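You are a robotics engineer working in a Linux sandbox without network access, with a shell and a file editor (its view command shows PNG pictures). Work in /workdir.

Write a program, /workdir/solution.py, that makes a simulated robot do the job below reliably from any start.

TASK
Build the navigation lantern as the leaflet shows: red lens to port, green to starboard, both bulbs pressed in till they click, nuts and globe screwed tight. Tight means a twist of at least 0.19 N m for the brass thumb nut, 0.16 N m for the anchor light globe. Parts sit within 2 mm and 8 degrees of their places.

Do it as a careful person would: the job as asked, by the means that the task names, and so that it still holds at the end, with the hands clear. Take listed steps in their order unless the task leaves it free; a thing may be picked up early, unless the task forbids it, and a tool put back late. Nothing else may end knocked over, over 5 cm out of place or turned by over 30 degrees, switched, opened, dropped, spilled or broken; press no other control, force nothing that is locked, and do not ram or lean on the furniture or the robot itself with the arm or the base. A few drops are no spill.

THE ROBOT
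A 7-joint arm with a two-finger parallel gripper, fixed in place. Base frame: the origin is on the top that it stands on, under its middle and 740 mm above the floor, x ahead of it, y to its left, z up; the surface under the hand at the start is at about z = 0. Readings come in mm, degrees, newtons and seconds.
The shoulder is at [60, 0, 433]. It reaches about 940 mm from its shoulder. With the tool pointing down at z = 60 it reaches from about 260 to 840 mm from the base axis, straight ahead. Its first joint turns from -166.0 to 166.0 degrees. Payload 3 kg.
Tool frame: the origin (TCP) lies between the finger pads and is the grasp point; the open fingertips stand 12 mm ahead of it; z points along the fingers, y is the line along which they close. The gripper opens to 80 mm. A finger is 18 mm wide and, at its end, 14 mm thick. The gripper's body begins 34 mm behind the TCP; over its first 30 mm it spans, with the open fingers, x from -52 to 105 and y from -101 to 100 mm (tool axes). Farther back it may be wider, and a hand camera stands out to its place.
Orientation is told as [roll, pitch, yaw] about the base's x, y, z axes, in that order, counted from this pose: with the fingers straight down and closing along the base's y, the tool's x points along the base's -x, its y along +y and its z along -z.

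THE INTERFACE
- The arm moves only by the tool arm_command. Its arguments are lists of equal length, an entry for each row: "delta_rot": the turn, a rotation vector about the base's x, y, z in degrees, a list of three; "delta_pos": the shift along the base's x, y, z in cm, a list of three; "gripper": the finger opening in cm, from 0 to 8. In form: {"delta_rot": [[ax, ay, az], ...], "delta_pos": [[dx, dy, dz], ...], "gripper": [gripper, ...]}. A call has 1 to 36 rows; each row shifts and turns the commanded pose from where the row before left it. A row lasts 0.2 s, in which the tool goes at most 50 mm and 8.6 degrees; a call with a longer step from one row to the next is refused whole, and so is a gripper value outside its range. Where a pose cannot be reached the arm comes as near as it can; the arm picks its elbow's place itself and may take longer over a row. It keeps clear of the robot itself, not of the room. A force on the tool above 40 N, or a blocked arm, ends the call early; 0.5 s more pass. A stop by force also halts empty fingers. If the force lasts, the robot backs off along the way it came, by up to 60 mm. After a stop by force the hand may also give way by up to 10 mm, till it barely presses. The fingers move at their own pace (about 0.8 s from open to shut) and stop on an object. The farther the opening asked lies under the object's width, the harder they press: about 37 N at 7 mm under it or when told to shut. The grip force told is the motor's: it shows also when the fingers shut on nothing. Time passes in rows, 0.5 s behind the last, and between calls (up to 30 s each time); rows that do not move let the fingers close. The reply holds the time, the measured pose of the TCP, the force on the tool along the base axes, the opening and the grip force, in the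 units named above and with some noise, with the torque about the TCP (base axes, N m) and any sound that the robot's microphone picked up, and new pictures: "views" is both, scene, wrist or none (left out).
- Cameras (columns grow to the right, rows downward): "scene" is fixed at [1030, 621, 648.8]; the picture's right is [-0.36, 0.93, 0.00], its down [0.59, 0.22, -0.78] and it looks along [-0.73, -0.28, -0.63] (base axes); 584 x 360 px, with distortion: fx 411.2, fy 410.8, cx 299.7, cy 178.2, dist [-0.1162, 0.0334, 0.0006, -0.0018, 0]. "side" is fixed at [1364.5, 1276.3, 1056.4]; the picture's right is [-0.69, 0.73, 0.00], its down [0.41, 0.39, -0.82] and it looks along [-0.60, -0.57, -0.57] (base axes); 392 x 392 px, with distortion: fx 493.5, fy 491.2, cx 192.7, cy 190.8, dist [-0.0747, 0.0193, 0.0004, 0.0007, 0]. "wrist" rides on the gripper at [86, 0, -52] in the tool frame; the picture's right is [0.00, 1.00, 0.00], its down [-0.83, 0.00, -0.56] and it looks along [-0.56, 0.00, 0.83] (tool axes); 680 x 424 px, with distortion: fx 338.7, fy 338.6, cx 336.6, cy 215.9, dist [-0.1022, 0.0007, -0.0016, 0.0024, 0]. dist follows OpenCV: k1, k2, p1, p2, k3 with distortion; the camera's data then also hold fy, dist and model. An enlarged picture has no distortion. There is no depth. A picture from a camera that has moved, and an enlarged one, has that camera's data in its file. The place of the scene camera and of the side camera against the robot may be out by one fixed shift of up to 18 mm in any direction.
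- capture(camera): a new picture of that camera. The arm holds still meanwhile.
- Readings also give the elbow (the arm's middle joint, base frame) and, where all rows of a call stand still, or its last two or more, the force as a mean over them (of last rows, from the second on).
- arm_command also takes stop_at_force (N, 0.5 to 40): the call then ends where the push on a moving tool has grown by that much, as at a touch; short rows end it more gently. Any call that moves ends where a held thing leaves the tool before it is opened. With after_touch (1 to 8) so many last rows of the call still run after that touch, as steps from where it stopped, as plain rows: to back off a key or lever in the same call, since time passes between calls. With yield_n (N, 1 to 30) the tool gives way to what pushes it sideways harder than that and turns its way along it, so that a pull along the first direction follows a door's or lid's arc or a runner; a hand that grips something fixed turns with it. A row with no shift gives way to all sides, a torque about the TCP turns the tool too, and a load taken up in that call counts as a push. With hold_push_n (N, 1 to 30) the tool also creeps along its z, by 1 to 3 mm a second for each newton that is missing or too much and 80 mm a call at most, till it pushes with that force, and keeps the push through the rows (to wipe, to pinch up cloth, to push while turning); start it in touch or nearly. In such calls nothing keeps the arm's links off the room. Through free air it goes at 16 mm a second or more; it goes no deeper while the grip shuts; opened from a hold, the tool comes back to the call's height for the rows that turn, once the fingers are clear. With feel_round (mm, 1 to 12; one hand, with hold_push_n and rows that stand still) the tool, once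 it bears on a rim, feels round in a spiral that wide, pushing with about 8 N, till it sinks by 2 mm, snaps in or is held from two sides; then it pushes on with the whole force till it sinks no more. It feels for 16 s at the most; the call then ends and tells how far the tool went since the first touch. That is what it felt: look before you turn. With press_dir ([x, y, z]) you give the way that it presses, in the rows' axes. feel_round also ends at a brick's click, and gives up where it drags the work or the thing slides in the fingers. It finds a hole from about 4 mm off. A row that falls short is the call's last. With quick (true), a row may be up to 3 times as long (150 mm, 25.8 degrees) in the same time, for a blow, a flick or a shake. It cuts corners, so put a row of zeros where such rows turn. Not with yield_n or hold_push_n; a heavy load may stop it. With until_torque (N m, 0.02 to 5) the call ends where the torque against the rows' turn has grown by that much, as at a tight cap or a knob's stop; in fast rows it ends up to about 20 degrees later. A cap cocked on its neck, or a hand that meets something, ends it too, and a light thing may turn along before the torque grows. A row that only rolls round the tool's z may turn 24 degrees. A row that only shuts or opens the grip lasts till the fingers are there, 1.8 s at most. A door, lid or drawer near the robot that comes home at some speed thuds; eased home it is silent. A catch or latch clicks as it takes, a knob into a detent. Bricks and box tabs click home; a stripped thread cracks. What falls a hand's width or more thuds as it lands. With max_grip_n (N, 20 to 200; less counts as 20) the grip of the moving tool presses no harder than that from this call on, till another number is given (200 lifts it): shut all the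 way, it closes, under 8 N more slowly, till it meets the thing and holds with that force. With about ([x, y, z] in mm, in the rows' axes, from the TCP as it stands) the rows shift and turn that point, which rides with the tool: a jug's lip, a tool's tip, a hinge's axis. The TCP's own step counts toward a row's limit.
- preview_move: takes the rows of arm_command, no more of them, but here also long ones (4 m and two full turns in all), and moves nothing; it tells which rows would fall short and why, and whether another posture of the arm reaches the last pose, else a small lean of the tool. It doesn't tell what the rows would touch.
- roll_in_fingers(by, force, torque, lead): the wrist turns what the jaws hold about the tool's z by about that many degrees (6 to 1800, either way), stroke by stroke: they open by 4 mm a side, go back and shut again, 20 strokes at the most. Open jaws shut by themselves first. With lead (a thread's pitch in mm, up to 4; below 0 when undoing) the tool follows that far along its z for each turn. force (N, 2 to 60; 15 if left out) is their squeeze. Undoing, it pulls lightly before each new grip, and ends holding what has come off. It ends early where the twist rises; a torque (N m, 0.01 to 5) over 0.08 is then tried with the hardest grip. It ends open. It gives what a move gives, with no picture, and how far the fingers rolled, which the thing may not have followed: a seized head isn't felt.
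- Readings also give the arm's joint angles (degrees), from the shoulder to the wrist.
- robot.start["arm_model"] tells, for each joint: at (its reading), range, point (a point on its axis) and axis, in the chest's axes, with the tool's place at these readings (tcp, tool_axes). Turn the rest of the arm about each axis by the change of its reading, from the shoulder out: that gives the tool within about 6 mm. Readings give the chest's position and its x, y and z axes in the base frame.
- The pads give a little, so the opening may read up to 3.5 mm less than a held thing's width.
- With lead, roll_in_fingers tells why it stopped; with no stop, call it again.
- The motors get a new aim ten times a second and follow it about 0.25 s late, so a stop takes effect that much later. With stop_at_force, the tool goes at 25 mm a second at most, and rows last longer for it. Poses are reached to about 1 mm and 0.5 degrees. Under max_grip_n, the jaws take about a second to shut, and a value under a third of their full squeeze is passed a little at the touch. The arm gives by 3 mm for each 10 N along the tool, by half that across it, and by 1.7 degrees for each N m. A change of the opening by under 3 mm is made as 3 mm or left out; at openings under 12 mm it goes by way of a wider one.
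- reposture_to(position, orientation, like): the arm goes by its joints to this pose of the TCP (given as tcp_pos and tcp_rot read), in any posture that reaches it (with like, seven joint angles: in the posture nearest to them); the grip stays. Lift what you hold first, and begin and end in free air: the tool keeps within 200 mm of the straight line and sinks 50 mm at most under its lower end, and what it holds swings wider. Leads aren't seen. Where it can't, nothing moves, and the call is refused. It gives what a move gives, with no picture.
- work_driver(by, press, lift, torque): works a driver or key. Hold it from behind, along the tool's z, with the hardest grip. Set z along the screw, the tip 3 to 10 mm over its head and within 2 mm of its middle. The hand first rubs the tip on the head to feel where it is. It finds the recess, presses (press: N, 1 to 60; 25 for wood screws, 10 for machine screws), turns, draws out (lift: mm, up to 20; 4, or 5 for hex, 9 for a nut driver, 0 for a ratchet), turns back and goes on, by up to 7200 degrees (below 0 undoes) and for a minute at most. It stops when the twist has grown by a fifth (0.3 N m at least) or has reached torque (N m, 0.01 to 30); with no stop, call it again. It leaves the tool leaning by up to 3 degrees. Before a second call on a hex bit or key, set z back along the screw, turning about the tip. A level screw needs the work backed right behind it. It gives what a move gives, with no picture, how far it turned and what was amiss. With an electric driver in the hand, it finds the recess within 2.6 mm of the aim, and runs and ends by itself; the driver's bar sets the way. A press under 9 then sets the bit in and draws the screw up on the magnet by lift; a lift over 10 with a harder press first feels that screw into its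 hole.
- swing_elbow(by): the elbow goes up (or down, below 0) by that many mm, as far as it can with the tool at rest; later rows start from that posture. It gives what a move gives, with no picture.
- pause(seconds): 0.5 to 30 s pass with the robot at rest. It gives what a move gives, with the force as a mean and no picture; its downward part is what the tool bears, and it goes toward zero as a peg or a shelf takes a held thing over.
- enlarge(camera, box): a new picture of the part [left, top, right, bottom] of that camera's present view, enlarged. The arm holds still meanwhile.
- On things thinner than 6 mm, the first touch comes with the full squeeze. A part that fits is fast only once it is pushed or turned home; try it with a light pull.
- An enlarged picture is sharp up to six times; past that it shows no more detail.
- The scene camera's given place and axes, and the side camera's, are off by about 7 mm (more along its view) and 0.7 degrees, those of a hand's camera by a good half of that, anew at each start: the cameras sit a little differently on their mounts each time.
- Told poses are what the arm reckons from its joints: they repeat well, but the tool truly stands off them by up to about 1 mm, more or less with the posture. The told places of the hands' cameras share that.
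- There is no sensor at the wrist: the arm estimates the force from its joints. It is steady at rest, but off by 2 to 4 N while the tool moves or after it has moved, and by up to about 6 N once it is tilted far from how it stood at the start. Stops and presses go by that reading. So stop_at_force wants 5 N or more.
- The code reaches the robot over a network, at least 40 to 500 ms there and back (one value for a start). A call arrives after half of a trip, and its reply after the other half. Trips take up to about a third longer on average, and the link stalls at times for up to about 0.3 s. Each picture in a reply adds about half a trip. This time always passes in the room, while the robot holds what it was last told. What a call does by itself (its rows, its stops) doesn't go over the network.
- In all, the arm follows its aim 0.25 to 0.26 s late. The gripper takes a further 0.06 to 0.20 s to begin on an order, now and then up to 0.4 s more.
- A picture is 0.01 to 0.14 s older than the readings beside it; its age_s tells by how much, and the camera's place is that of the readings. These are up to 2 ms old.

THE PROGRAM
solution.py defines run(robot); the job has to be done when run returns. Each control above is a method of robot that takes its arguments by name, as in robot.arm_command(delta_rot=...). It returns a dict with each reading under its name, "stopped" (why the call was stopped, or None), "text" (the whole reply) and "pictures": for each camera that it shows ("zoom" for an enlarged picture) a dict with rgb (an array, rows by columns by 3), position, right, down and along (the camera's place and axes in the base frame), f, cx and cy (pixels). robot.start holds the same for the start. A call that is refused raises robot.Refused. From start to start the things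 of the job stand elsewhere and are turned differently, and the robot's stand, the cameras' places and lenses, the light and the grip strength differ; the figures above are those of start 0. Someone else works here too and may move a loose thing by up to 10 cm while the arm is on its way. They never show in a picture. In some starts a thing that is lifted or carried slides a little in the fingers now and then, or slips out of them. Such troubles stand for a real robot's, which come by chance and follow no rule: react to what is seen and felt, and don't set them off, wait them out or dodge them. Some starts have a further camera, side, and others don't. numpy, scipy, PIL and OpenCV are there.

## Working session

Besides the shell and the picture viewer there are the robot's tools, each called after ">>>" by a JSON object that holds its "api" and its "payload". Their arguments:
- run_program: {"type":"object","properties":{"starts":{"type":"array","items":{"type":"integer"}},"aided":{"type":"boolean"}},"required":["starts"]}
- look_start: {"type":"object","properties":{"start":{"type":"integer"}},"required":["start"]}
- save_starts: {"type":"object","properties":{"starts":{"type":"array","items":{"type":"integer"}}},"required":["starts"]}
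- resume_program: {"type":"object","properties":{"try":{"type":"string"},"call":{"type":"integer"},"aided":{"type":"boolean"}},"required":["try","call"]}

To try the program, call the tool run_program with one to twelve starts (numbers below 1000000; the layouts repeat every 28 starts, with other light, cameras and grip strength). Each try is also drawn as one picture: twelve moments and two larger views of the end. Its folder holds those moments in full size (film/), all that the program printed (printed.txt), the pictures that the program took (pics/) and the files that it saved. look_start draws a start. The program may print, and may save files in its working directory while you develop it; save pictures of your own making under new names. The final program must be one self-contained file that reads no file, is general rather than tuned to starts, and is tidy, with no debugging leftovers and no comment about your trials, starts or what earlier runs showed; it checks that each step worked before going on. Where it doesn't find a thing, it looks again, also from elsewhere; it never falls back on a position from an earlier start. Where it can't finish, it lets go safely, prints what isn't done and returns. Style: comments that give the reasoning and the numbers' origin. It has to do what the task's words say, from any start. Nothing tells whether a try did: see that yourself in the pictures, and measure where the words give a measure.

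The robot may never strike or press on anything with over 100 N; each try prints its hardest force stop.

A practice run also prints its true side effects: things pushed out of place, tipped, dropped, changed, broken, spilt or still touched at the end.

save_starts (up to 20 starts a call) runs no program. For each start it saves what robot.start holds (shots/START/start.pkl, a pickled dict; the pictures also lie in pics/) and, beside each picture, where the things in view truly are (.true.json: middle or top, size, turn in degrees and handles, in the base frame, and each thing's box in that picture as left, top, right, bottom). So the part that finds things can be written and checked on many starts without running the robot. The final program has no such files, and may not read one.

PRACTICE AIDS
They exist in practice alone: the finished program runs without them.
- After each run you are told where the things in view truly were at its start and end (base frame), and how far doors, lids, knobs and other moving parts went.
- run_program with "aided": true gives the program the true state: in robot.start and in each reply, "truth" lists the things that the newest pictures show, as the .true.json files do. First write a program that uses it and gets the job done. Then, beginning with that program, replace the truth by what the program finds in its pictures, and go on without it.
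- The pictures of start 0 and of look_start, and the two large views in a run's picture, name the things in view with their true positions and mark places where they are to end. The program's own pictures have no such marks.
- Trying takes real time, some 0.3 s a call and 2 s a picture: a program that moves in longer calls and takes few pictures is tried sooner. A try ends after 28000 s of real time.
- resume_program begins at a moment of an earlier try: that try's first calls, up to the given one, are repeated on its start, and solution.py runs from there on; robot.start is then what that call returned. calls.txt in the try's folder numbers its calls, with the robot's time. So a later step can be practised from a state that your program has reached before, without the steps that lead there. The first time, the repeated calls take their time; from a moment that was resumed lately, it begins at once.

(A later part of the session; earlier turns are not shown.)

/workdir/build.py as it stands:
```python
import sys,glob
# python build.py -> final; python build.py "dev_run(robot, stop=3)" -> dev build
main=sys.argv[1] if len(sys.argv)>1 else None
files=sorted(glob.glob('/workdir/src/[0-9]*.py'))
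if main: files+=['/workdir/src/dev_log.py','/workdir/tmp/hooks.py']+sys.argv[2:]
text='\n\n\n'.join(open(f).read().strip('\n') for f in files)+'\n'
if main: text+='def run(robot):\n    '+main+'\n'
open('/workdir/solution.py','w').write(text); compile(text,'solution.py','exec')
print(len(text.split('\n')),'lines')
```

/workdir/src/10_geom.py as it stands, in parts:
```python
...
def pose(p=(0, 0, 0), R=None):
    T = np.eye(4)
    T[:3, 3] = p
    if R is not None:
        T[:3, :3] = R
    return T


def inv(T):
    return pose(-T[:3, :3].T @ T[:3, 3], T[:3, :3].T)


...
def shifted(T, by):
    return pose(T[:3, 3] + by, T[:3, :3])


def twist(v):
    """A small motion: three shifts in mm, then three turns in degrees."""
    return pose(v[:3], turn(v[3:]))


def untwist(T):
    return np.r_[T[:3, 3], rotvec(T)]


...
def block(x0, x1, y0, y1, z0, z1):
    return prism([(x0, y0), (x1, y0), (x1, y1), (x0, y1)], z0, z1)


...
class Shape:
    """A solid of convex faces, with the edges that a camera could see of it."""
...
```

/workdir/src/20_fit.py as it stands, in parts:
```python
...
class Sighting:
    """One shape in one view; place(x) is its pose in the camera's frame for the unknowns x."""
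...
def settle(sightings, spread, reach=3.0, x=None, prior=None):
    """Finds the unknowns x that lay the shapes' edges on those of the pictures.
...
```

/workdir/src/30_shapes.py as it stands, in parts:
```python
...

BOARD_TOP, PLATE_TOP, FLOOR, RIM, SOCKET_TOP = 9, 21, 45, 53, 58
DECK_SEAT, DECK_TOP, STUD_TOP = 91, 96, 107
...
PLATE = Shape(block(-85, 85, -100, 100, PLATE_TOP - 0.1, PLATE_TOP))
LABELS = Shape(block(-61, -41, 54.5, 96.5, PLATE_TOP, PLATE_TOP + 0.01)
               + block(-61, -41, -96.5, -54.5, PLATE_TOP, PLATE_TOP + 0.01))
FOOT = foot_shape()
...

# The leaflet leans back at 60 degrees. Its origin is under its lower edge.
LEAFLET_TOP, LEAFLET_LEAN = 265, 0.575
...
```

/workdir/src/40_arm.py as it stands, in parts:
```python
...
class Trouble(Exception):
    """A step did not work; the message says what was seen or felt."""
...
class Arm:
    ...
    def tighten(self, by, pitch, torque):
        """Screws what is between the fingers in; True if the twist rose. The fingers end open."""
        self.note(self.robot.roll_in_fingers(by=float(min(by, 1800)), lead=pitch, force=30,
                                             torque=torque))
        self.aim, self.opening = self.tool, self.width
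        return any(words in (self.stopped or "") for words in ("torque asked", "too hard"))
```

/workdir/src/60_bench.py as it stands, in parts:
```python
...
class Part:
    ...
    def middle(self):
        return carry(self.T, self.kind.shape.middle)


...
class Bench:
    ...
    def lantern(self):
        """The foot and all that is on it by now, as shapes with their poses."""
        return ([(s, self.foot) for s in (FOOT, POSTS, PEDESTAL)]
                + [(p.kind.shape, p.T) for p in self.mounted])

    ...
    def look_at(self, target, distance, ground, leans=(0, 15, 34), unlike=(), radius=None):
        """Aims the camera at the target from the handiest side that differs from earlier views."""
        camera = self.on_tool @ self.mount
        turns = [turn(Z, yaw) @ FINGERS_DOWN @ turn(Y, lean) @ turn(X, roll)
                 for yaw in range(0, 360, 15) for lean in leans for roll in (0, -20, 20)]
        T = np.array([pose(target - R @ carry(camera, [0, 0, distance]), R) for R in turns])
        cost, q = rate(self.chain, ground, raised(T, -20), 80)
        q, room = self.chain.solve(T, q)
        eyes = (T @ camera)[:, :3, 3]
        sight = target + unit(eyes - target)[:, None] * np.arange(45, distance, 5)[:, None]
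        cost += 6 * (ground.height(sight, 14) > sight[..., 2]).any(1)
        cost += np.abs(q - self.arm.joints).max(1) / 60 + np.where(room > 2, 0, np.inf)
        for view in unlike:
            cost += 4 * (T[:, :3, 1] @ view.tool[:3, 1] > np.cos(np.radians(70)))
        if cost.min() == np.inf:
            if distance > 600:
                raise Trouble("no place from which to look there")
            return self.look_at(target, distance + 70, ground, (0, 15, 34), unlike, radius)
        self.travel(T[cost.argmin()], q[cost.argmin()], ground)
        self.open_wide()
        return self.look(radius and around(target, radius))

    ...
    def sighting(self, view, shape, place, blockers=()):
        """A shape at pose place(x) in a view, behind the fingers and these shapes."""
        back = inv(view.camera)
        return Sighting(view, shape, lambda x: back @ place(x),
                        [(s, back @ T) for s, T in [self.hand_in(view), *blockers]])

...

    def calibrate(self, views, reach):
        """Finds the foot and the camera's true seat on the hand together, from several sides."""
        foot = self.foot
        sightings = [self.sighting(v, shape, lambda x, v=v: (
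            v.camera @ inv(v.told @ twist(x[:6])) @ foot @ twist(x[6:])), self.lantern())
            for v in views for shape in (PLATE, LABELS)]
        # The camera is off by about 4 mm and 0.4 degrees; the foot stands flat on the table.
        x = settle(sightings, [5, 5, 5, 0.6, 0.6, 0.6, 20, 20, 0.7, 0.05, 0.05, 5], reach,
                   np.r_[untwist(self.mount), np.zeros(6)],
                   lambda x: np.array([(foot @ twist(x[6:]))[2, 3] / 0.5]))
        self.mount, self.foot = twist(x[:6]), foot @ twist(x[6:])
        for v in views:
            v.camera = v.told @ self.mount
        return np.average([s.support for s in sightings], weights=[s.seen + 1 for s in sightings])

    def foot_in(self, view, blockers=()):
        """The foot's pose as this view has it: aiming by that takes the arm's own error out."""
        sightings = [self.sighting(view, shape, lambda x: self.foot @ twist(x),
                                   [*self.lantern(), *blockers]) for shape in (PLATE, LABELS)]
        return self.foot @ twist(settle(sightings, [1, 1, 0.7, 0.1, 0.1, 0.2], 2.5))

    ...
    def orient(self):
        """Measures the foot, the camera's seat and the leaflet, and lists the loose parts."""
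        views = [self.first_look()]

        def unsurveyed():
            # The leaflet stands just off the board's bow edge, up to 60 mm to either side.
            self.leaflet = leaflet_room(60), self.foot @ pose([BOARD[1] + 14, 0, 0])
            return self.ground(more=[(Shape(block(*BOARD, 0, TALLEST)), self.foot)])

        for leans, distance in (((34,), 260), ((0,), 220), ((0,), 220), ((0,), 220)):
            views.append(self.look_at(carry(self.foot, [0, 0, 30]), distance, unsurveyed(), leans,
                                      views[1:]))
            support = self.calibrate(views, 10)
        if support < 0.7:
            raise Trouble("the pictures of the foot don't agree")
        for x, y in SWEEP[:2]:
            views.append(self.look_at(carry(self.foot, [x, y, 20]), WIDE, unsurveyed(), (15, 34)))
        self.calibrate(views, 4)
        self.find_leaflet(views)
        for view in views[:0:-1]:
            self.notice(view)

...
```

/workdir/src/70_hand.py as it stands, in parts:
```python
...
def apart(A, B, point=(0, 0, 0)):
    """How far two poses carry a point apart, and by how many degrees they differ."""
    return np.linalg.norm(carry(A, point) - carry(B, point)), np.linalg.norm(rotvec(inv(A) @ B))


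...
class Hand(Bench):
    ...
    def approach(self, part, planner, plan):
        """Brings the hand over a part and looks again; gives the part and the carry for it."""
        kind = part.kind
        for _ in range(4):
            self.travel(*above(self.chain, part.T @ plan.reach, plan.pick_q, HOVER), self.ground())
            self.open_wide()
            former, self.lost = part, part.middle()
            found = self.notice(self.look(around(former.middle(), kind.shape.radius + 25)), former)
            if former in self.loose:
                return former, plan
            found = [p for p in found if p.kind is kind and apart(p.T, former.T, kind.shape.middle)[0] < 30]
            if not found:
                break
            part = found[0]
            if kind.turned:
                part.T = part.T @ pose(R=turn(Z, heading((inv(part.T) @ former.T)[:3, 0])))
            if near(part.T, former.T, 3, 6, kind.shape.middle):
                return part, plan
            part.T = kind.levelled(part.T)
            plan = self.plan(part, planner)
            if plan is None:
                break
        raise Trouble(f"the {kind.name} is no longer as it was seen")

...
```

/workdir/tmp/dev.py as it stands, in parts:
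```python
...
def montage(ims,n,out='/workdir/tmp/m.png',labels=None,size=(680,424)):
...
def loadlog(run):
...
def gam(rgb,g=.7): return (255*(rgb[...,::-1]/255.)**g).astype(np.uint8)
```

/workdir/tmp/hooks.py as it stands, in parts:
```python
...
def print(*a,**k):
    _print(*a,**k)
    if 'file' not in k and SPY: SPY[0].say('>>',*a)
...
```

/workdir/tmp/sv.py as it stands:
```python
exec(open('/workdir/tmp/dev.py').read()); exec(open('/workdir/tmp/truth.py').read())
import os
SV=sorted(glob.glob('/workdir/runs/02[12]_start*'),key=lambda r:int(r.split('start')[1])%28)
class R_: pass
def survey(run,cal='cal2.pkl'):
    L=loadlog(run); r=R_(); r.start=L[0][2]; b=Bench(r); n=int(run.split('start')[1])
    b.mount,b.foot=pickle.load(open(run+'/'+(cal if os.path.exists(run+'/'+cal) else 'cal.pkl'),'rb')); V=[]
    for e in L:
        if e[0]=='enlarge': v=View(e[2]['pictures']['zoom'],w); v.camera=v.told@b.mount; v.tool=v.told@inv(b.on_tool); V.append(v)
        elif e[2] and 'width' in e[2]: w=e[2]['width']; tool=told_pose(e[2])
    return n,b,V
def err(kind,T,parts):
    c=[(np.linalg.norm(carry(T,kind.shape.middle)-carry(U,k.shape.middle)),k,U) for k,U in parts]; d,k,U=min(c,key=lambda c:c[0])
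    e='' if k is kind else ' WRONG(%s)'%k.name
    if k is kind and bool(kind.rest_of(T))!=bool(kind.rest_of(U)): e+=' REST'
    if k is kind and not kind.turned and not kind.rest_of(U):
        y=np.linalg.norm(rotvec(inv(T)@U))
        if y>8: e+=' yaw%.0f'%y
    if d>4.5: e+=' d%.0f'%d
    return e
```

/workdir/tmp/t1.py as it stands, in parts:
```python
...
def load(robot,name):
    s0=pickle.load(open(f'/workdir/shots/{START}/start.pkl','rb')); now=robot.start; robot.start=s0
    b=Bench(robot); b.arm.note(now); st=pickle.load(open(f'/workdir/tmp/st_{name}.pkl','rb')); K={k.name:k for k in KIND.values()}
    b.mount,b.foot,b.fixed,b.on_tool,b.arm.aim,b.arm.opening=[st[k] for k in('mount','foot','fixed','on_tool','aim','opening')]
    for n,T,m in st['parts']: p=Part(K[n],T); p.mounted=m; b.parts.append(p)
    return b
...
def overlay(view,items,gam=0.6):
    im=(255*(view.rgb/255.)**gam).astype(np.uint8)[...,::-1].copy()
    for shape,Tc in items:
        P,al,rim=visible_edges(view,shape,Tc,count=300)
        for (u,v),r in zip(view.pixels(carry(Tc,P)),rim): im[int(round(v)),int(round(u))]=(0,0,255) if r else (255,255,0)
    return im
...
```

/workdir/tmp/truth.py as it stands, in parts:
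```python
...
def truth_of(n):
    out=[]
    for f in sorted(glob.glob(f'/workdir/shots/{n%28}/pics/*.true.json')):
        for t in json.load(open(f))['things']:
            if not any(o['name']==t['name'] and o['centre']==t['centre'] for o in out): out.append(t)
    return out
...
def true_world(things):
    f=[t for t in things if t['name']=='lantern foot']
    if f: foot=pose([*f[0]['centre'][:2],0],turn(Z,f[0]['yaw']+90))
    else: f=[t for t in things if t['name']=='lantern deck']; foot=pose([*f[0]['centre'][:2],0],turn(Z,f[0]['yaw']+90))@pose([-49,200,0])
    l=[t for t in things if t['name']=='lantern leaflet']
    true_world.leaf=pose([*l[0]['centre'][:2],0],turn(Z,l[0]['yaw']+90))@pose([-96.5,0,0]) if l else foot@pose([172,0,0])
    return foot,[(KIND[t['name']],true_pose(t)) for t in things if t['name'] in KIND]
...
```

```bash
cd /workdir && python - <<'E'
import re
def sub(f,a,b,n=1):
    s=open(f).read(); assert s.count(a)>=1,(f,a); open(f,'w').write(s.replace(a,b) if n==0 else s.replace(a,b,n))
f='src/30_shapes.py'
sub(f,"BOARD_TOP, PLATE_TOP, FLOOR, RIM, SOCKET_TOP = 9, 21, 45, 53, 58","BOARD_TOP, PLATE_TOP, FLOOR, RIM, SOCKET_TOP = 9, 19.6, 45, 53, 56.5")
sub(f,'''LABELS = Shape(block(-61, -41, 54.5, 96.5, PLATE_TOP, PLATE_TOP + 0.01)
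               + block(-61, -41, -96.5, -54.5, PLATE_TOP, PLATE_TOP + 0.01))''','''LABELS = Shape([face for y in (-95.6, 54.2) for face in
                block(-60.8, -41.2, y, y + 41.4, PLATE_TOP + 0.8, PLATE_TOP + 0.81)])''')
sub(f,'''# The leaflet leans back''','''# The roots of the open fingers' black pads; toward their faces the pads are rounded.
PADS = Shape(block(-9, 9, 44, 48.4, -5.2, 9) + block(-9, 9, -48.4, -44, -5.2, 9))
PAD_FACES = Shape(block(-9.2, 9.2, 43, 44.1, -5.4, 9.2) + block(-9.2, 9.2, -44.1, -43, -5.4, 9.2))

# The leaflet leans back''')
f='src/60_bench.py'
sub(f,'''    def calibrate(self, views, reach):
        """Finds the foot and the camera's true seat on the hand together, from several sides."""''','''    def calibrate(self, views, reach, pads=False):
        """Finds the foot and the camera's true seat on the hand together, from several sides.

        The far plate alone leaves a shift of the camera open against a turn; the near pads settle it.
        """''')
sub(f,'''            for v in views for shape in (PLATE, LABELS)]
''','''            for v in views for shape in (PLATE, LABELS)]
        faces = [(PAD_FACES, inv(self.on_tool @ self.mount))]
        sightings += [Sighting(v, PADS, lambda x: inv(self.on_tool @ twist(x[:6])), faces, 1, 80)
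                      for v in views if pads]
''')
sub(f,'''            cost += 4 * (T[:, :3, 1] @ view.tool[:3, 1] > np.cos(np.radians(70)))''','''            cost += 5 * np.maximum(0, T[:, :3, 1] @ view.tool[:3, 1])''')
E
cat > tmp/cal9.py <<'E'
exec(open('/workdir/tmp/sv.py').read())
x,NG,K=pickle.load(open('/workdir/tmp/cal8.pkl','rb')); ims=[]
for r,run in enumerate(SV):
    n,b,V=survey(run); F,_=true_world(truth_of(n)); V=V[1:5]; ref=x[NG+K*r:NG+K*r+6]
    b.mount=pose(); 
    for v in V: v.camera=v.told
    b.calibrate(V,14); b.calibrate(V,10); e0=untwist(b.mount)-ref; s=b.calibrate(V,4,True); e1=untwist(b.mount)-ref
    print(n,e0,e1,untwist(inv(F)@b.foot)[[0,1,2,5]],'%.2f'%s)
    if r<2: ims.append(overlay(V[1],[(PADS,inv(b.on_tool@b.mount))],up=2)[430:,330:1030])
montage(ims,2)
E
python tmp/cal9.py
```

```text
28 [ 0.14 -0.89 -0.74 -0.15 -0.05  0.13] [ 0.04  0.08 -0.34  0.1  -0.01 -0.07] [-0.28 -0.64  0.14  0.08] 0.99
30 [ 0.66 -0.2  -1.96 -0.14 -0.13  0.23] [-0.07 -0.26 -0.4  -0.01  0.06 -0.17] [-0.09  1.04  0.17  0.32] 0.98
31 [ 1.51 -1.29  0.06 -0.2  -0.29  0.43] [-0.35  0.19 -0.18  0.1   0.14 -0.08] [0.51 1.05 0.35 0.24] 0.99
33 [ 0.31 -1.63 -0.75 -0.29  0.06 -0.43] [-0.63  0.07 -0.23  0.1   0.25 -0.17] [-0.34  0.14 -0.7   0.37] 0.99
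7 [ 0.33  1.16 -0.23  0.18 -0.06  0.21] [-0.23  0.11 -0.08 -0.04  0.07 -0.05] [1.39 1.2  0.66 0.1 ] 0.99
9 [ 0.39 -0.08 -0.01 -0.02 -0.   -0.26] [-0.51  0.12 -0.08  0.01  0.18 -0.15] [-0.16 -0.11  0.12  0.4 ] 0.99
41 [-1.42  1.78 -1.68  0.21  0.48 -1.45] [-1.25  0.46 -0.16  0.09  0.38 -0.72] [ 0.22  1.06 -0.22  1.17] 0.99
42 [-0.1   1.3  -1.25  0.07  0.12 -0.49] [-0.36 -0.18 -0.02 -0.13  0.15 -0.08] [-0.63 -0.01 -0.12  0.12] 0.99
43 [ 0.68 -0.16  0.33 -0.01 -0.14  0.25] [ 0.01  0.27 -0.2   0.05  0.02  0.11] [-0.03  0.37  0.06  0.01] 0.99
16 [ 0.2   0.16 -0.5   0.01  0.01 -0.11] [-0.58  0.15 -0.17  0.03  0.18 -0.21] [-0.41  1.07  0.17  0.38] 1.00
46 [ 0.75 -1.97 -0.01 -0.28 -0.18  0.39] [ 0.13  0.27 -0.25  0.2  -0.03  0.11] [-0.16 -0.3   0.05 -0.16] 0.99
47 [ 0.25 -1.54 -0.98 -0.24 -0.    0.  ] [-0.19 -0.22 -0.6   0.09  0.1  -0.19] [ 0.53 -1.39  0.29  0.26] 0.98
49 [ 0.99 -1.3  -0.02 -0.18 -0.15  0.01] [-0.35  0.32 -0.24  0.15  0.14 -0.05] [0.28 0.2  0.26 0.13] 0.99
26 [ 0.23 -0.06 -0.12 -0.03 -0.01 -0.06] [-0.3   0.15 -0.12  0.02  0.1  -0.08] [1.1  0.26 0.19 0.16] 1.00
```

```bash
cd /workdir && python - <<'E'
s=open('src/60_bench.py').read()
a=s.index("        foot = self.foot\n        sightings = [self.sighting(v, shape, lambda x, v=v: (")
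b=s.index("        for v in views:\n            v.camera = v.told @ self.mount")
s=s[:a]+'''        foot = self.foot

        def place(x, k):
            there = shifted(foot @ twist(x[6:12]), x[12 + 3 * k:15 + 3 * k])
            return views[k].camera @ inv(views[k].told @ twist(x[:6])) @ there

        sightings = [self.sighting(v, shape, lambda x, k=k: place(x, k), self.lantern())
                     for k, v in enumerate(views) for shape in (PLATE, LABELS)]
        faces = [(PAD_FACES, inv(self.on_tool @ self.mount))]
        sightings += [Sighting(v, PADS, lambda x: inv(self.on_tool @ twist(x[:6])), faces, 1, 80)
                      for v in views if pads]
        # The camera is off by about 4 mm and 0.4 degrees, the foot stands flat on the table, and
        # the arm errs by some tenths of a millimetre from view to view.
        spread = np.r_[5, 5, 5, 0.6, 0.6, 0.6, 20, 20, 0.7, 0.05, 0.05, 5, [0.4] * 3 * len(views)]
        x = settle(sightings, spread, reach, np.r_[untwist(self.mount), 0 * spread[6:]],
                   lambda x: np.array([(foot @ twist(x[6:12]))[2, 3] / 0.5]))
        self.mount, self.foot = twist(x[:6]), foot @ twist(x[6:12])
'''+s[b:]
open('src/60_bench.py','w').write(s)
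E
time python tmp/cal9.py
```

```text
28 [-0.41 -1.28 -0.34 -0.18  0.08 -0.01] [-0.13  0.06  0.14 -0.1   0.04  0.06] [-0.47 -0.55 -0.02 -0.04] 0.99
30 [ 0.72 -0.94 -0.74 -0.18 -0.16  0.3 ] [-0.13  0.07  0.15 -0.07  0.02  0.01] [-0.26  1.08 -0.17  0.11] 1.00
31 [ 1.48 -1.27  0.09 -0.19 -0.28  0.39] [ 0.17 -0.06 -0.04 -0.08 -0.1   0.02] [0.59 1.21 0.3  0.06] 0.98
33 [ 1.52 -1.29 -0.97 -0.23 -0.22 -0.05] [ 0.24 -0.21  0.08 -0.15 -0.12  0.05] [-0.17  0.12 -0.67  0.09] 0.96
7 [ 0.34  0.85  0.46  0.18 -0.05  0.13] [-0.29  0.39 -0.28  0.14  0.06 -0.14] [1.38 1.18 0.53 0.19] 0.99
9 [ 1.45 -0.26  0.09 -0.05 -0.27  0.3 ] [ 0.16  0.01 -0.04 -0.05 -0.1   0.03] [-0.13 -0.05  0.14  0.1 ] 0.99
41 [ 1.93  0.73 -0.82  0.11 -0.39  0.03] [ 0.41  0.35 -0.13  0.11 -0.24 -0.11] [ 0.59  1.02 -0.38  0.37] 0.97
42 [ 1.07  0.9  -0.48  0.07 -0.18  0.13] [ 0.1   0.07 -0.08  0.02 -0.04  0.06] [-0.55 -0.1  -0.25 -0.1 ] 0.99
43 [ 0.76  0.02  0.43  0.01 -0.18  0.38] [ 0.32  0.28 -0.16  0.03 -0.11  0.19] [-0.08  0.65  0.12 -0.12] 0.99
16 [ 1.25 -0.17 -0.14 -0.   -0.24  0.39] [-0.32  0.17 -0.16  0.02  0.06 -0.18] [-0.41  1.05  0.05  0.31] 1.00
46 [ 0.52 -1.94 -0.2  -0.3  -0.12  0.27] [-0.   -0.19  0.07 -0.16  0.01  0.03] [-0.27 -0.08  0.14 -0.08] 0.99
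47 [ 1.3  -1.77 -0.48 -0.23 -0.26  0.3 ] [ 0.23  0.22  0.14 -0.04 -0.12  0.08] [ 0.6  -1.23 -0.05 -0.07] 1.00
49 [ 2.01 -1.16 -0.04 -0.14 -0.4   0.4 ] [ 0.32  0.08 -0.04 -0.04 -0.17  0.05] [ 0.38  0.22  0.2  -0.09] 0.97
26 [ 1.36 -0.48  0.07 -0.09 -0.29  0.39] [ 0.06  0.05 -0.08 -0.05 -0.06 -0.01] [1.08 0.29 0.18 0.04] 1.00
real	0m30.170s
user	0m59.182s
sys	0m0.088s
```

```bash
cd /workdir && python - <<'E'
def sub(f,a,b,n=1):
    s=open(f).read(); assert s.count(a)>=1,(f,a); open(f,'w').write(s.replace(a,b) if n==0 else s.replace(a,b,n))
f='src/60_bench.py'
sub(f,'''            support = self.calibrate(views, 10)
        if support < 0.7:
            raise Trouble("the pictures of the foot don't agree")
''','''            self.calibrate(views, 10)
        if self.calibrate(views[1:], 4, pads=True) < 0.7:
            raise Trouble("the pictures of the foot don't agree")
        views[0].camera = views[0].told @ self.mount
''')
sub(f,'''        self.calibrate(views, 4)
        self.find_leaflet''','''        self.find_leaflet''')
f='src/70_hand.py'
sub(f,'''            found = [p for p in found if p.kind is kind and apart(p.T, former.T, kind.shape.middle)[0] < 30]
            if not found:
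                break
            part = found[0]
''','''            found = [p for p in found if p.kind is kind]
            if not found:
                break
            part = min(found, key=lambda p: np.linalg.norm(p.middle() - former.middle()))
''')
E
python build.py "dev_run(robot)"
```

```text
2110 lines
```

>>> {"api": "run_program", "payload": {"starts": [1,2,4,6]}}

```text
start 1: the program ran to its end; ended at 4595 s after 1022 calls; force stops 0; side effects: none; picture: runs/025_start1/film.png
truly, at the start (base frame, mm): light screen middle [176.0, -470.0, 32.0], turned -18.0 degrees; light screen middle [-6.0, -620.0, 32.0], turned 80.0 degrees; red side lens middle [261.0, -666.0, 32.0], turned 27.0 degrees; white stern lens middle [362.0, -639.0, 32.0], turned 146.0 degrees; green side lens middle [284.0, -802.0, 32.0], turned -144.0 degrees; lantern deck middle [-123.0, -398.0, 18.0], turned 135.0 degrees; large lantern bulb middle [67.0, -690.0, 21.0], turned 25.0 degrees; small lantern bulb middle [-51.0, -311.0, 18.0], turned -130.0 degrees; brass thumb nut middle [74.0, -339.0, 17.0], turned -140.0 degrees; brass thumb nut middle [21.0, -259.0, 17.0], turned -50.0 degrees; brass thumb nut middle [-122.0, -267.0, 17.0], turned -104.0 degrees; anchor light globe middle [-133.0, -170.0, 37.0], turned -99.0 degrees; lantern leaflet middle [-153.0, -691.0, 133.0], turned 135.0 degrees; lantern foot middle [53.0, -506.0, 58.0], turned 135.0 degrees; lantern kit board middle [71.0, -488.0, 9.0], turned 135.0 degrees
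truly, at the end (base frame, mm): light screen middle [81.0, -517.0, 68.0], turned -23.0 degrees; light screen middle [40.0, -475.0, 68.0], turned 112.0 degrees; red side lens middle [60.0, -543.0, 69.0], turned -79.0 degrees; white stern lens middle [73.0, -484.0, 68.0], turned 44.0 degrees; green side lens middle [21.0, -497.0, 68.0], turned 168.0 degrees; lantern deck middle [46.0, -510.0, 100.0], turned 134.0 degrees; large lantern bulb middle [52.0, -504.0, 65.0], turned -20.0 degrees; small lantern bulb middle [52.0, -504.0, 115.0], turned 158.0 degrees; brass thumb nut middle [11.0, -544.0, 104.0], turned -38.0 degrees; brass thumb nut middle [31.0, -451.0, 104.0], turned 138.0 degrees; brass thumb nut middle [104.0, -527.0, 103.0], turned -69.0 degrees; anchor light globe middle [52.0, -504.0, 124.0], turned -62.0 degrees; lantern foot middle [52.0, -504.0, 58.0], turned 134.0 degrees; lantern kit board middle [70.0, -488.0, 9.0], turned 135.0 degrees; lantern leaflet middle [-153.0, -691.0, 133.0], turned 135.0 degrees
Trouble: the green lens does not go into its place
Trouble: the fingers did not shut on the nut
Trouble: the nut does not get tight
Trouble: the nut does not get tight
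Trouble: the nut does not get tight
Trouble: the nut does not get tight
Trouble: the nut does not get tight
Trouble: the nut does not get tight
Trouble: the nut does not get tight
Trouble: the nut does not get tight
reached 23 t4591 real 11912 calls 1021

start 2: the program ran to its end; ended at 604 s after 303 calls; force stops 1, the hardest at 40 N; side effects: none; picture: runs/025_start2/film.png
truly, at the start (base frame, mm): light screen middle [176.0, 348.0, 32.0], turned -92.0 degrees; light screen middle [387.0, 597.0, 32.0], turned -33.0 degrees; red side lens middle [258.0, 760.0, 32.0], turned -130.0 degrees; white stern lens middle [148.0, 730.0, 32.0], turned 26.0 degrees; green side lens middle [169.0, 451.0, 32.0], turned 78.0 degrees; lantern deck middle [369.0, 195.0, 18.0], turned -90.0 degrees; large lantern bulb middle [443.0, 512.0, 21.0], turned 155.0 degrees; small lantern bulb middle [395.0, 75.0, 28.0], turned -90.0 degrees; brass thumb nut middle [170.0, 83.0, 17.0], turned -172.0 degrees; brass thumb nut middle [270.0, 203.0, 17.0], turned -85.0 degrees; brass thumb nut middle [278.0, 138.0, 17.0], turned -173.0 degrees; anchor light globe middle [289.0, 33.0, 37.0], turned 134.0 degrees; lantern foot middle [320.0, 395.0, 58.0], turned -90.0 degrees; lantern kit board middle [295.0, 395.0, 9.0], turned -90.0 degrees; lantern leaflet middle [585.0, 380.0, 133.0], turned -89.0 degrees
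truly, at the end (base frame, mm): light screen middle [308.0, 424.0, 68.0], turned 112.0 degrees; light screen middle [309.0, 366.0, 68.0], turned -113.0 degrees; red side lens middle [339.0, 422.0, 68.0], turned 57.0 degrees; white stern lens middle [290.0, 394.0, 68.0], turned -180.0 degrees; green side lens middle [339.0, 368.0, 68.0], turned -56.0 degrees; lantern deck middle [328.0, 395.0, 100.0], turned -90.0 degrees; large lantern bulb middle [320.0, 395.0, 65.0], turned -149.0 degrees; small lantern bulb middle [395.0, 75.0, 28.0], turned -90.0 degrees; brass thumb nut middle [170.0, 83.0, 17.0], turned -172.0 degrees; brass thumb nut middle [377.0, 395.0, 104.0], turned -59.0 degrees; brass thumb nut middle [299.0, 447.0, 104.0], turned 42.0 degrees; anchor light globe middle [289.0, 33.0, 37.0], turned 134.0 degrees; lantern kit board middle [295.0, 395.0, 9.0], turned -90.0 degrees; lantern foot middle [320.0, 395.0, 58.0], turned -90.0 degrees
Trouble: stopped on the way: row 1 (row 1: the arm would meet the robot's body; short by 6.0 mm and 1.0 degrees)
Trouble: stopped on the way up: row 3 (row 3: the arm would meet the robot's body; short by 9.0 mm and 2.0 degrees)
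Trouble: stopped on the way up: row 1 (row 1: the arm would meet the robot's body; short by 15.0 mm and 2.0 degrees)
Trouble: stopped on the way up: row 1 (row 1: the arm would meet the robot's body; short by 15.0 mm and 2.0 degrees)
Trouble: stopped on the way up: row 1 (row 1: the arm would meet the robot's body; short by 15.0 mm and 2.0 degrees)
Trouble: stopped on the way up: row 1 (row 1: the arm would meet the robot's body; short by 15.0 mm and 2.0 degrees)
NOT DONE 12 put the starboard nut on
Trouble: stopped on the way up: row 1 (row 1: the arm would meet the robot's body; short by 15.0 mm and 2.0 degrees)
Trouble: stopped on the way up: row 1 (row 1: the arm would meet the robot's body; short by 15.0 mm and 2.0 degrees)
Trouble: stopped on the way up: row 1 (row 1: the arm would meet the robot's body; short by 15.0 mm and 2.0 degrees)
Trouble: stopped on the way up: row 1 (row 1: the arm would meet the robot's body; short by 15.0 mm and 2.0 degrees)
Trouble: stopped on the way up: row 1 (row 1: the arm would meet the robot's body; short by 15.0 mm and 2.0 degrees)
Trouble: stopped on the way up: row 1 (row 1: the arm would meet the robot's body; short by 15.0 mm and 2.0 degrees)

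start 4: the program ran to its end; ended at 3104 s after 756 calls; force stops 0; side effects: none; picture: runs/025_start4/film.png
truly, at the start (base frame, mm): light screen middle [420.0, 450.0, 32.0], turned -21.0 degrees; light screen middle [616.0, 315.0, 32.0], turned 17.0 degrees; red side lens middle [728.0, 413.0, 32.0], turned -40.0 degrees; white stern lens middle [762.0, 292.0, 32.0], turned 168.0 degrees; green side lens middle [648.0, 225.0, 32.0], turned 115.0 degrees; lantern deck middle [195.0, 231.0, 18.0], turned 180.0 degrees; large lantern bulb middle [572.0, 166.0, 21.0], turned 158.0 degrees; small lantern bulb middle [235.0, 394.0, 18.0], turned -163.0 degrees; brass thumb nut middle [186.0, 434.0, 17.0], turned -113.0 degrees; brass thumb nut middle [126.0, 458.0, 17.0], turned 68.0 degrees; brass thumb nut middle [44.0, 385.0, 17.0], turned 28.0 degrees; anchor light globe middle [60.0, 315.0, 37.0], turned 180.0 degrees; lantern leaflet middle [418.0, 12.0, 133.0], turned 178.0 degrees; lantern foot middle [395.0, 280.0, 58.0], turned 180.0 degrees; lantern kit board middle [395.0, 305.0, 9.0], turned 180.0 degrees
truly, at the end (base frame, mm): light screen middle [424.0, 292.0, 68.0], turned 22.0 degrees; light screen middle [366.0, 292.0, 68.0], turned 157.0 degrees; red side lens middle [427.0, 258.0, 69.0], turned -34.0 degrees; white stern lens middle [395.0, 309.0, 68.0], turned 90.0 degrees; green side lens middle [368.0, 262.0, 68.0], turned -146.0 degrees; lantern deck middle [394.0, 272.0, 100.0], turned 180.0 degrees; large lantern bulb middle [395.0, 280.0, 65.0], turned -136.0 degrees; small lantern bulb middle [394.0, 280.0, 115.0], turned 65.0 degrees; brass thumb nut middle [394.0, 223.0, 104.0], turned -77.0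 degrees; brass thumb nut middle [448.0, 301.0, 104.0], turned -87.0 degrees; brass thumb nut middle [342.0, 302.0, 103.0], turned -56.0 degrees; anchor light globe middle [394.0, 280.0, 124.0], turned 60.0 degrees; lantern foot middle [395.0, 280.0, 58.0], turned 180.0 degrees; lantern kit board middle [395.0, 305.0, 9.0], turned 180.0 degrees; lantern leaflet middle [418.0, 12.0, 133.0], turned 178.0 degrees
Trouble: the nut does not get tight
Trouble: the nut does not get tight
Trouble: the nut does not get tight
Trouble: the nut does not get tight
Trouble: the nut does not get tight
reached 23 t3100 real 7681 calls 755

start 6: the program ran to its end; ended at 88 s after 34 calls; force stops 0; side effects: none; picture: runs/025_start6/film.png
truly, at the start (base frame, mm): light screen middle [325.0, 392.0, 32.0], turned 31.0 degrees; light screen middle [523.0, 150.0, 32.0], turned -21.0 degrees; red side lens middle [703.0, 415.0, 32.0], turned 64.0 degrees; white stern lens middle [708.0, 326.0, 32.0], turned -73.0 degrees; green side lens middle [626.0, 280.0, 32.0], turned -27.0 degrees; lantern deck middle [195.0, 231.0, 18.0], turned 180.0 degrees; large lantern bulb middle [595.0, 165.0, 21.0], turned 79.0 degrees; small lantern bulb middle [196.0, 432.0, 18.0], turned 129.0 degrees; brass thumb nut middle [241.0, 415.0, 17.0], turned 168.0 degrees; brass thumb nut middle [154.0, 320.0, 17.0], turned -131.0 degrees; brass thumb nut middle [9.0, 399.0, 17.0], turned 51.0 degrees; anchor light globe middle [73.0, 350.0, 37.0], turned 3.0 degrees; lantern leaflet middle [413.0, 8.0, 133.0], turned 177.0 degrees
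truly, at the end (base frame, mm): light screen middle [325.0, 392.0, 32.0], turned 31.0 degrees; light screen middle [523.0, 150.0, 32.0], turned -21.0 degrees; red side lens middle [703.0, 415.0, 32.0], turned 64.0 degrees; white stern lens middle [708.0, 326.0, 32.0], turned -73.0 degrees; green side lens middle [626.0, 280.0, 32.0], turned -27.0 degrees; lantern deck middle [195.0, 231.0, 18.0], turned 180.0 degrees; large lantern bulb middle [595.0, 165.0, 21.0], turned 79.0 degrees; small lantern bulb middle [196.0, 432.0, 18.0], turned 129.0 degrees; brass thumb nut middle [241.0, 415.0, 17.0], turned 168.0 degrees; brass thumb nut middle [154.0, 320.0, 17.0], turned -131.0 degrees; brass thumb nut middle [9.0, 399.0, 17.0], turned 51.0 degrees; anchor light globe middle [73.0, 350.0, 37.0], turned 3.0 degrees; lantern leaflet middle [413.0, 8.0, 133.0], turned 177.0 degrees; lantern foot middle [395.0, 280.0, 58.0], turned 180.0 degrees; lantern kit board middle [395.0, 305.0, 9.0], turned 180.0 degrees
Trouble: the hand can't get at the large bulb
Trouble: the hand can't get at the large bulb
Trouble: the hand can't get at the large bulb
Trouble: the hand can't get at the large bulb
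Trouble: the hand can't get at the large bulb
Trouble: the hand can't get at the large bulb
NOT DONE 1 press the large bulb in
```

```bash
cd /workdir; grep -E '# (DONE|put_in|sits|>>|REPLAN)' runs/025_start4/trace.txt | cut -c1-150
```

```text
   # DONE 0 find the lantern's foot and its parts t32 real 76
   # put_in large bulb height 0.8 calls 6
   # sits large bulb 0.82 [-3.4 -2.3  1.  -2.3  2.6  2.7]
   # DONE 1 press the large bulb in t154 real 279
   # put_in screen height -1.0 calls 8
   # sits screen 0.96 [ 2.  -1.3 -1.4  0.1  0.2  0.1]
   # DONE 2 set the port screen in t198 real 347
   # put_in screen height -1.1 calls 6
   # sits screen 0.97 [ 2.5 -1.2 -1.6  0.  -0.   0.5]
   # DONE 3 set the starboard screen in t238 real 429
   # put_in red lens height 3.5 calls 5
   # sits red lens 0.89 [ 1.4  0.3  3.1 -2.6 -0.5 -3.6]
   # DONE 4 set the red lens in to port t315 real 606
   # put_in green lens height 0.1 calls 9
   # sits green lens 0.90 [-0.8 -1.5  0.4  0.4 -0.4  1.1]
   # DONE 5 set the green lens in to starboard t357 real 679
   # put_in stern lens height -1.1 calls 5
   # sits stern lens 0.79 [-1.6 -3.5  0.1 -4.1  1.3  0.1]
   # DONE 6 set the stern lens in t402 real 766
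   # put_in deck height 0.1 calls 5
   # sits deck 0.84 [-1.9  1.6 -0.3  0.  -1.  -0.2]
   # DONE 7 put the deck on t451 real 872
   # put_in nut height 5.5 calls 9
   # DONE 8 put the bow nut on t494 real 940
   # DONE 9 run the bow nut down t586 real 1133
   # put_in nut height 4.5 calls 8
   # DONE 10 put the port nut on t627 real 1204
   # DONE 11 run the port nut down t687 real 1310
   # put_in nut height 5.4 calls 6
   # DONE 12 put the starboard nut on t729 real 1367
   # DONE 13 run the starboard nut down t772 real 1452
   # >> Trouble: the nut does not get tight
   # DONE 14 tighten the bow nut t1164 real 2288
   # DONE 15 tighten the port nut t1204 real 2391
   # >> Trouble: the nut does not get tight
   # >> Trouble: the nut does not get tight
   # >> Trouble: the nut does not get tight
   # DONE 16 tighten the starboard nut t2112 real 5017
   # DONE 17 tighten the bow nut again, as the deck has settled t2162 real 5150
   # >> Trouble: the nut does not get tight
   # DONE 18 tighten the port nut again, as the deck has settled t2640 real 6610
   # DONE 19 tighten the starboard nut again, as the deck has settled t2895 real 7289
   # put_in small bulb height 0.2 calls 6
   # sits small bulb 1.00 [-1.5 -0.3  2.7  1.2  1.6  0.4]
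   # DONE 20 press the small bulb in t2995 real 7457
   # put_in globe height 4.5 calls 6
   # DONE 21 put the globe on t3037 real 7533
   # sits globe 0.78 [ 2.7 -0.3  6.   1.1 -2.2 -1.5]
   # sits globe 0.85 [-0.5 -0.3 -0.4  0.1 -0.3  2.6]
   # DONE 22 screw the globe tight t3100 real 7681
   # >> reached 23 t3100 real 7681 calls 755
```

View /workdir/runs/025_start4/film.png

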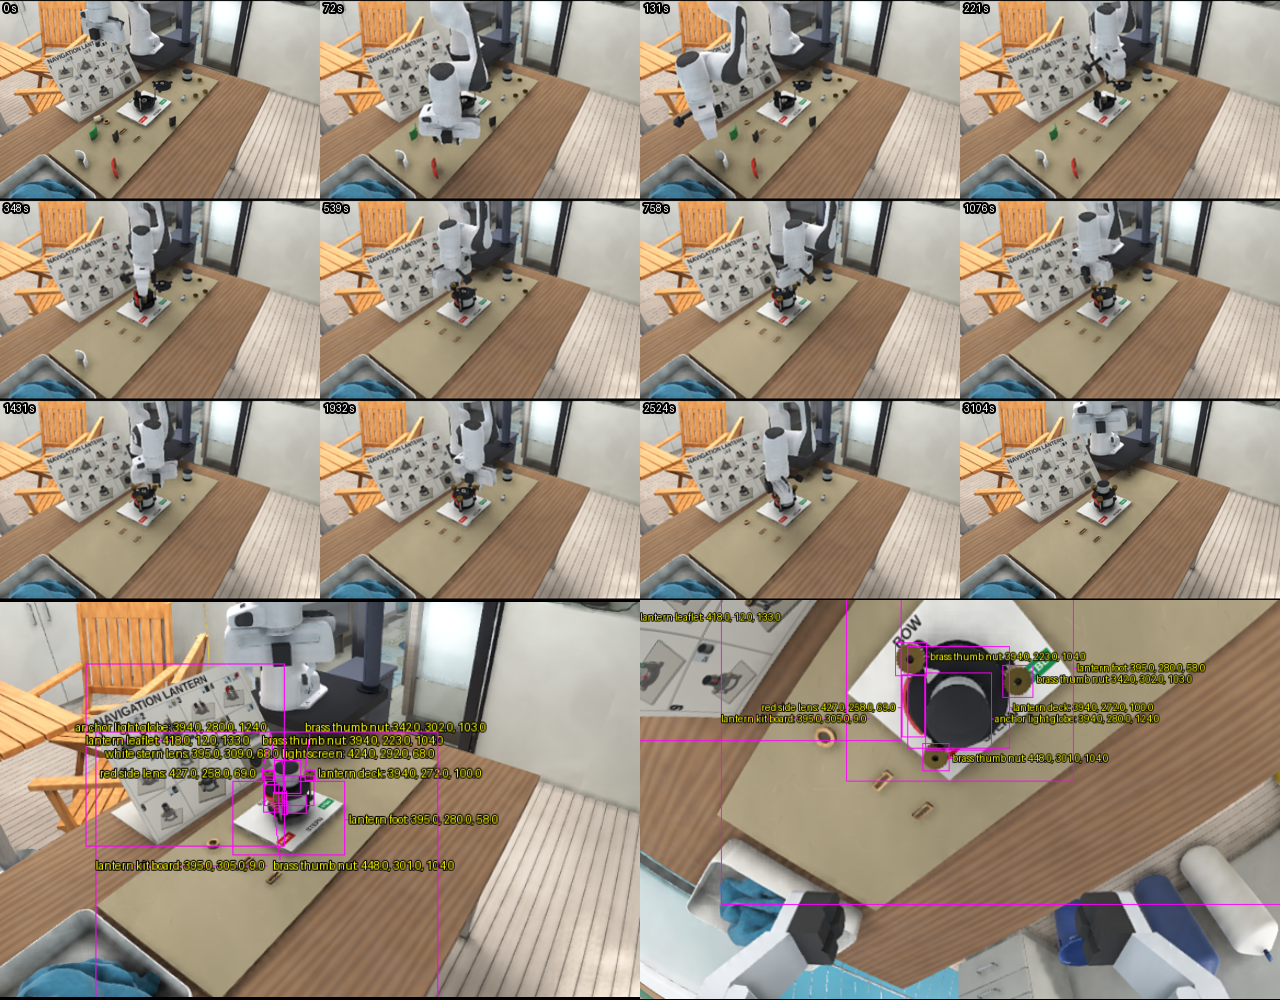

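```bash
cd /workdir && awk '/# DONE 3 /,/# DONE 4 /' runs/025_start4/trace.txt | grep -nE '^[0-9]' | tail -1 | cut -c1-20; ./trc 025_start4 | awk '/# DONE 3 /,/# DONE 4 /' | tail -22; ls runs/025_start4/ | grep -E 'sits|gap' | head -20 | tr '\n' ' '
```

```text
51:155 enlarge {came
   # notice 0.5s ['red lens r0 [674.4,393.7,31.4] s3.6'] gone ['red lens']
141 {n: 1,d: [0.0,0.0,0.0],g: 16.5} -> t276 p[679.8,391.8,104.2] r[0.1,0.0,69.4] F[-0.6,-1.2,-2.3] w16.6 g0.0  
142 {n: 15,d: [0.0,-0.5,-59.9],r: [0.1,0.1,-0.0],g: 16.5,stop_at_force: 8} -> t280 p[680.1,391.7,44.4] r[0.1,0.0,69.4] F[0.2,-2.2,-2.0] w16.6 g0.0  
143 {n: 1,d: [0.0,0.0,0.0],g: 0.0,max_grip_n: 30} -> t282 p[680.1,391.7,44.6] r[0.1,0.0,69.4] F[0.2,-2.2,-1.8] w4.6 g26.8  
144 {n: 4,d: [0.0,0.0,60.0],g: 0.0} -> t283 p[679.4,390.9,103.8] r[0.2,0.1,69.4] F[0.2,-2.2,-2.3] w4.5 g26.9  
145 LOOK [165,172,570,424]
   # inhand red lens 0.92 [-0.6 -0.4 -1.1  0.5  0.   0.4] w 4.5
146 JUMP -> t287 p[426.4,259.8,156.4] r[-0.1,-0.1,56.5] F[-0.2,-3.4,-1.5] w4.5 g26.8  
147 LOOK [178,184,563,424]
   # inhand red lens 0.95 [ 0.4 -0.  -0.2  0.2  0.2 -0.1] w 4.5
148 LOOK [0,0,680,424]
   # foot [-0.23  1.76  0.37 -0.1   0.06  0.01]
149 {n: 1,d: [1.4,0.2,0.0],r: [0.6,0.5,0.3],g: 0.0} -> t289 p[426.9,260.1,156.2] r[0.7,-0.4,56.6] F[-0.2,-3.9,-1.7] w4.5 g26.9  
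150 {n: 14,d: [0.0,0.0,-65.0],g: 0.0,stop_at_force: 8} -> t292 p[427.5,260.3,91.9] r[0.7,-0.4,56.6] F[-0.1,-1.3,-0.9] w4.5 g26.7  
151 {n: 10,d: [0.0,0.0,-14.0],g: 0.0,stop_at_force: 8} -> t295 p[427.6,260.3,86.9] r[0.9,0.0,56.6] F[-0.5,-0.8,-1.4] w4.6 g27.2 STOP@8
152 {n: 2,d: [0.0,0.0,0.0],g: 0.0,hold_push_n: 8,feel_round: 2.5} -> t312 p[428.6,261.0,84.0] r[0.9,-0.3,56.2] F[1.0,1.7,7.4] w4.5 g26.8   | the tool went since the first touch: [0.4, 0.5, -2.6]
   # put_in red lens height 3.5 calls 5
153 {n: 1,d: [0.0,0.0,0.0],g: 12.6} -> t314 p[428.5,260.9,84.0] r[0.7,-0.3,56.3] F[0.3,-1.5,-0.9] w12.4 g0.1  
154 {n: 3,d: [0.0,0.0,45.0],g: 12.6} -> t315 p[427.3,259.7,125.5] r[0.7,-0.3,56.8] F[-0.8,-1.9,-1.9] w12.4 g0.1  
155 LOOK [210,139,517,331]
   # sits red lens 0.89 [ 1.4  0.3  3.1 -2.6 -0.5 -3.6]
   # DONE 4 set the red lens in to port t315 real 606
o0070_sits.jpg o0096_sits.jpg o0118_sits.jpg o0155_sits.jpg o0179_sits.jpg o0201_sits.jpg o0224_sits.jpg o0252_gap.jpg o0266_gap.jpg o0275_gap.jpg o0300_gap.jpg o0309_gap.jpg o0319_gap.jpg o0344_gap.jpg o0355_gap.jpg o0358_gap.jpg o0366_gap.jpg o0374_gap.jpg o0382_gap.jpg o0390_gap.jpg 
```

```bash
cd /workdir && ./trc 025_start4 | awk '/# DONE 8 /,/# DONE 15 /' | grep -E 'gap|roll_in|DONE|>>' | sed -e 's/roll_in_fingers//' -e 's/ r\[[^]]*\]//' | cut -c1-250 | head -50
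```

```text
   # DONE 8 put the bow nut on t494 real 940
   # gap 6.05 sup 0.93 [ 0.3  0.5 92.1 -0.7 -0.1  0.2]
   # gap 2.29 sup 0.93 [ 1.1 -0.9 90.4 -0.4  0.5 -0.1]
   # gap 0.55 sup 0.88 [ 1.4 -0.2 93.1 -0.2  3.8  0.2]
   # DONE 9 run the bow nut down t586 real 1133
   # DONE 10 put the port nut on t627 real 1204
   # gap 2.30 sup 0.86 [-0.8  2.  93.6 -0.6  3.2  0.3]
   # gap 3.01 sup 0.98 [ 2.5 -0.1 92.5 -0.8  0.6  0.5]
   # gap 1.23 sup 0.97 [ 2.3  0.6 92.  -0.6  2.2  1.3]
   # DONE 11 run the port nut down t687 real 1310
   # DONE 12 put the starboard nut on t729 real 1367
   # gap 3.68 sup 0.98 [-1.2 -1.5 92.2  0.3  2.  -0.5]
   # gap 0.06 sup 0.92 [ 1.4  0.3 92.6 -0.   2.  -0.2]
   # DONE 13 run the starboard nut down t772 real 1452
   # gap 0.61 sup 0.96 [ 1.7 -0.6 91.8 -0.4  2.3 -0.4]
361  {by: 579.1601388129956,lead: 1.0,force: 30,torque: 0.35} -> t841 p[395.8,222.6,112.4] F[-0.6,-1.4,-2.2] w37.8 g0.1   | fingers rolled: 579.0 | strokes: 6
   # gap 0.14 sup 0.94 [ 1.1  1.5 92.3 -0.3  1.9 -0.5]
369  {by: 408.97549073466143,lead: 1.0,force: 30,torque: 0.35} -> t905 p[395.3,222.5,112.6] F[0.7,-3.1,-1.8] w37.8 g0.1   | fingers rolled: 409.0 | strokes: 8
   # gap 0.42 sup 0.92 [ 1.8  0.1 91.9 -0.3  2.1 -0.3]
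377  {by: 510.44607933778025,lead: 1.0,force: 30,torque: 0.35} -> t969 p[394.6,222.6,111.5] F[-0.5,-1.4,-0.8] w36.8 g0.1   | fingers rolled: 510.0 | strokes: 7
   # gap 0.16 sup 0.95 [ 0.2  1.7 92.6 -0.4  1.8 -0.5]
385  {by: 419.14830695784644,lead: 1.0,force: 30,torque: 0.35} -> t1022 p[394.8,222.8,114.0] F[0.9,-1.3,-2.3] w38.1 g0.1   | fingers rolled: 419.0 | strokes: 6
   # gap 0.23 sup 0.95 [-0.7  1.5 92.9 -0.2  1.8 -0.6]
393  {by: 441.54363393113607,lead: 1.0,force: 30,torque: 0.35} -> t1071 p[395.6,222.6,113.4] F[0.1,-1.1,-0.6] w37.2 g0.1   | fingers rolled: 442.0 | strokes: 5
   # >> Trouble: the nut does not get tight
   # gap 0.11 sup 0.95 [ 0.6  1.8 92.3 -0.3  2.  -0.3]
401  {by: 399.18516075967915,lead: 1.0,force: 30,torque: 0.35} -> t1122 p[395.0,223.0,112.0] F[-0.8,-1.5,-2.3] w37.6 g0.0   | fingers rolled: 399.0 | strokes: 5
   # gap 0.16 sup 0.92 [ 1.2  1.4 92.3 -0.3  1.9 -0.5]
409  {by: 417.9824118320598,lead: 1.0,force: 30,torque: 0.35} -> t1160 p[395.0,222.8,112.3] F[0.2,-1.6,-0.5] w38.1 g0.1 the twist at the wrist rose to the torque asked for  | fingers rolled: 180.0 |
   # gap 0.05 sup 0.95 [ 0.8  1.6 92.3 -0.4  2.  -0.3]
   # DONE 14 tighten the bow nut t1164 real 2288
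   # gap 0.71 sup 0.98 [ 1.2  2.2 91.6 -0.5  2.   0.1]
420  {by: 615.1636857558585,lead: 1.0,force: 30,torque: 0.35} -> t1200 p[447.9,301.5,114.1] F[-0.4,-2.2,-1.6] w37.6 g0.1 it turns too hard, or the strokes slip, at about 0.33 N m  | fingers rolled: 1
   # gap 0.47 sup 0.95 [ 0.4  2.5 92.  -0.6  1.2  0.3]
   # DONE 15 tighten the port nut t1204 real 2391
```

```bash
cd /workdir && cat > tmp/mj.py <<'E'
import sys; exec(open('/workdir/tmp/dev.py').read())
d=sorted(glob.glob('/workdir/runs/*'+sys.argv[1]))[-1]; n=int(sys.argv[2]); ims=[];lab=[]
for a in sys.argv[3:]:
    f=sorted(glob.glob(d+'/o%04d_*.jpg'%int(a)))
    if f: ims.append(cv2.imread(f[-1])); lab.append(f[-1].split('/')[-1])
    else:
        L=globals().get('L') or loadlog(d); ims.append(gam(L[int(a)][2]['pictures']['zoom']['rgb'])); lab.append(a)
montage(ims,n,labels=lab)
E
python tmp/mj.py 025_start4 2 155 179 201 224 358 390
```

```text
(no output)
```

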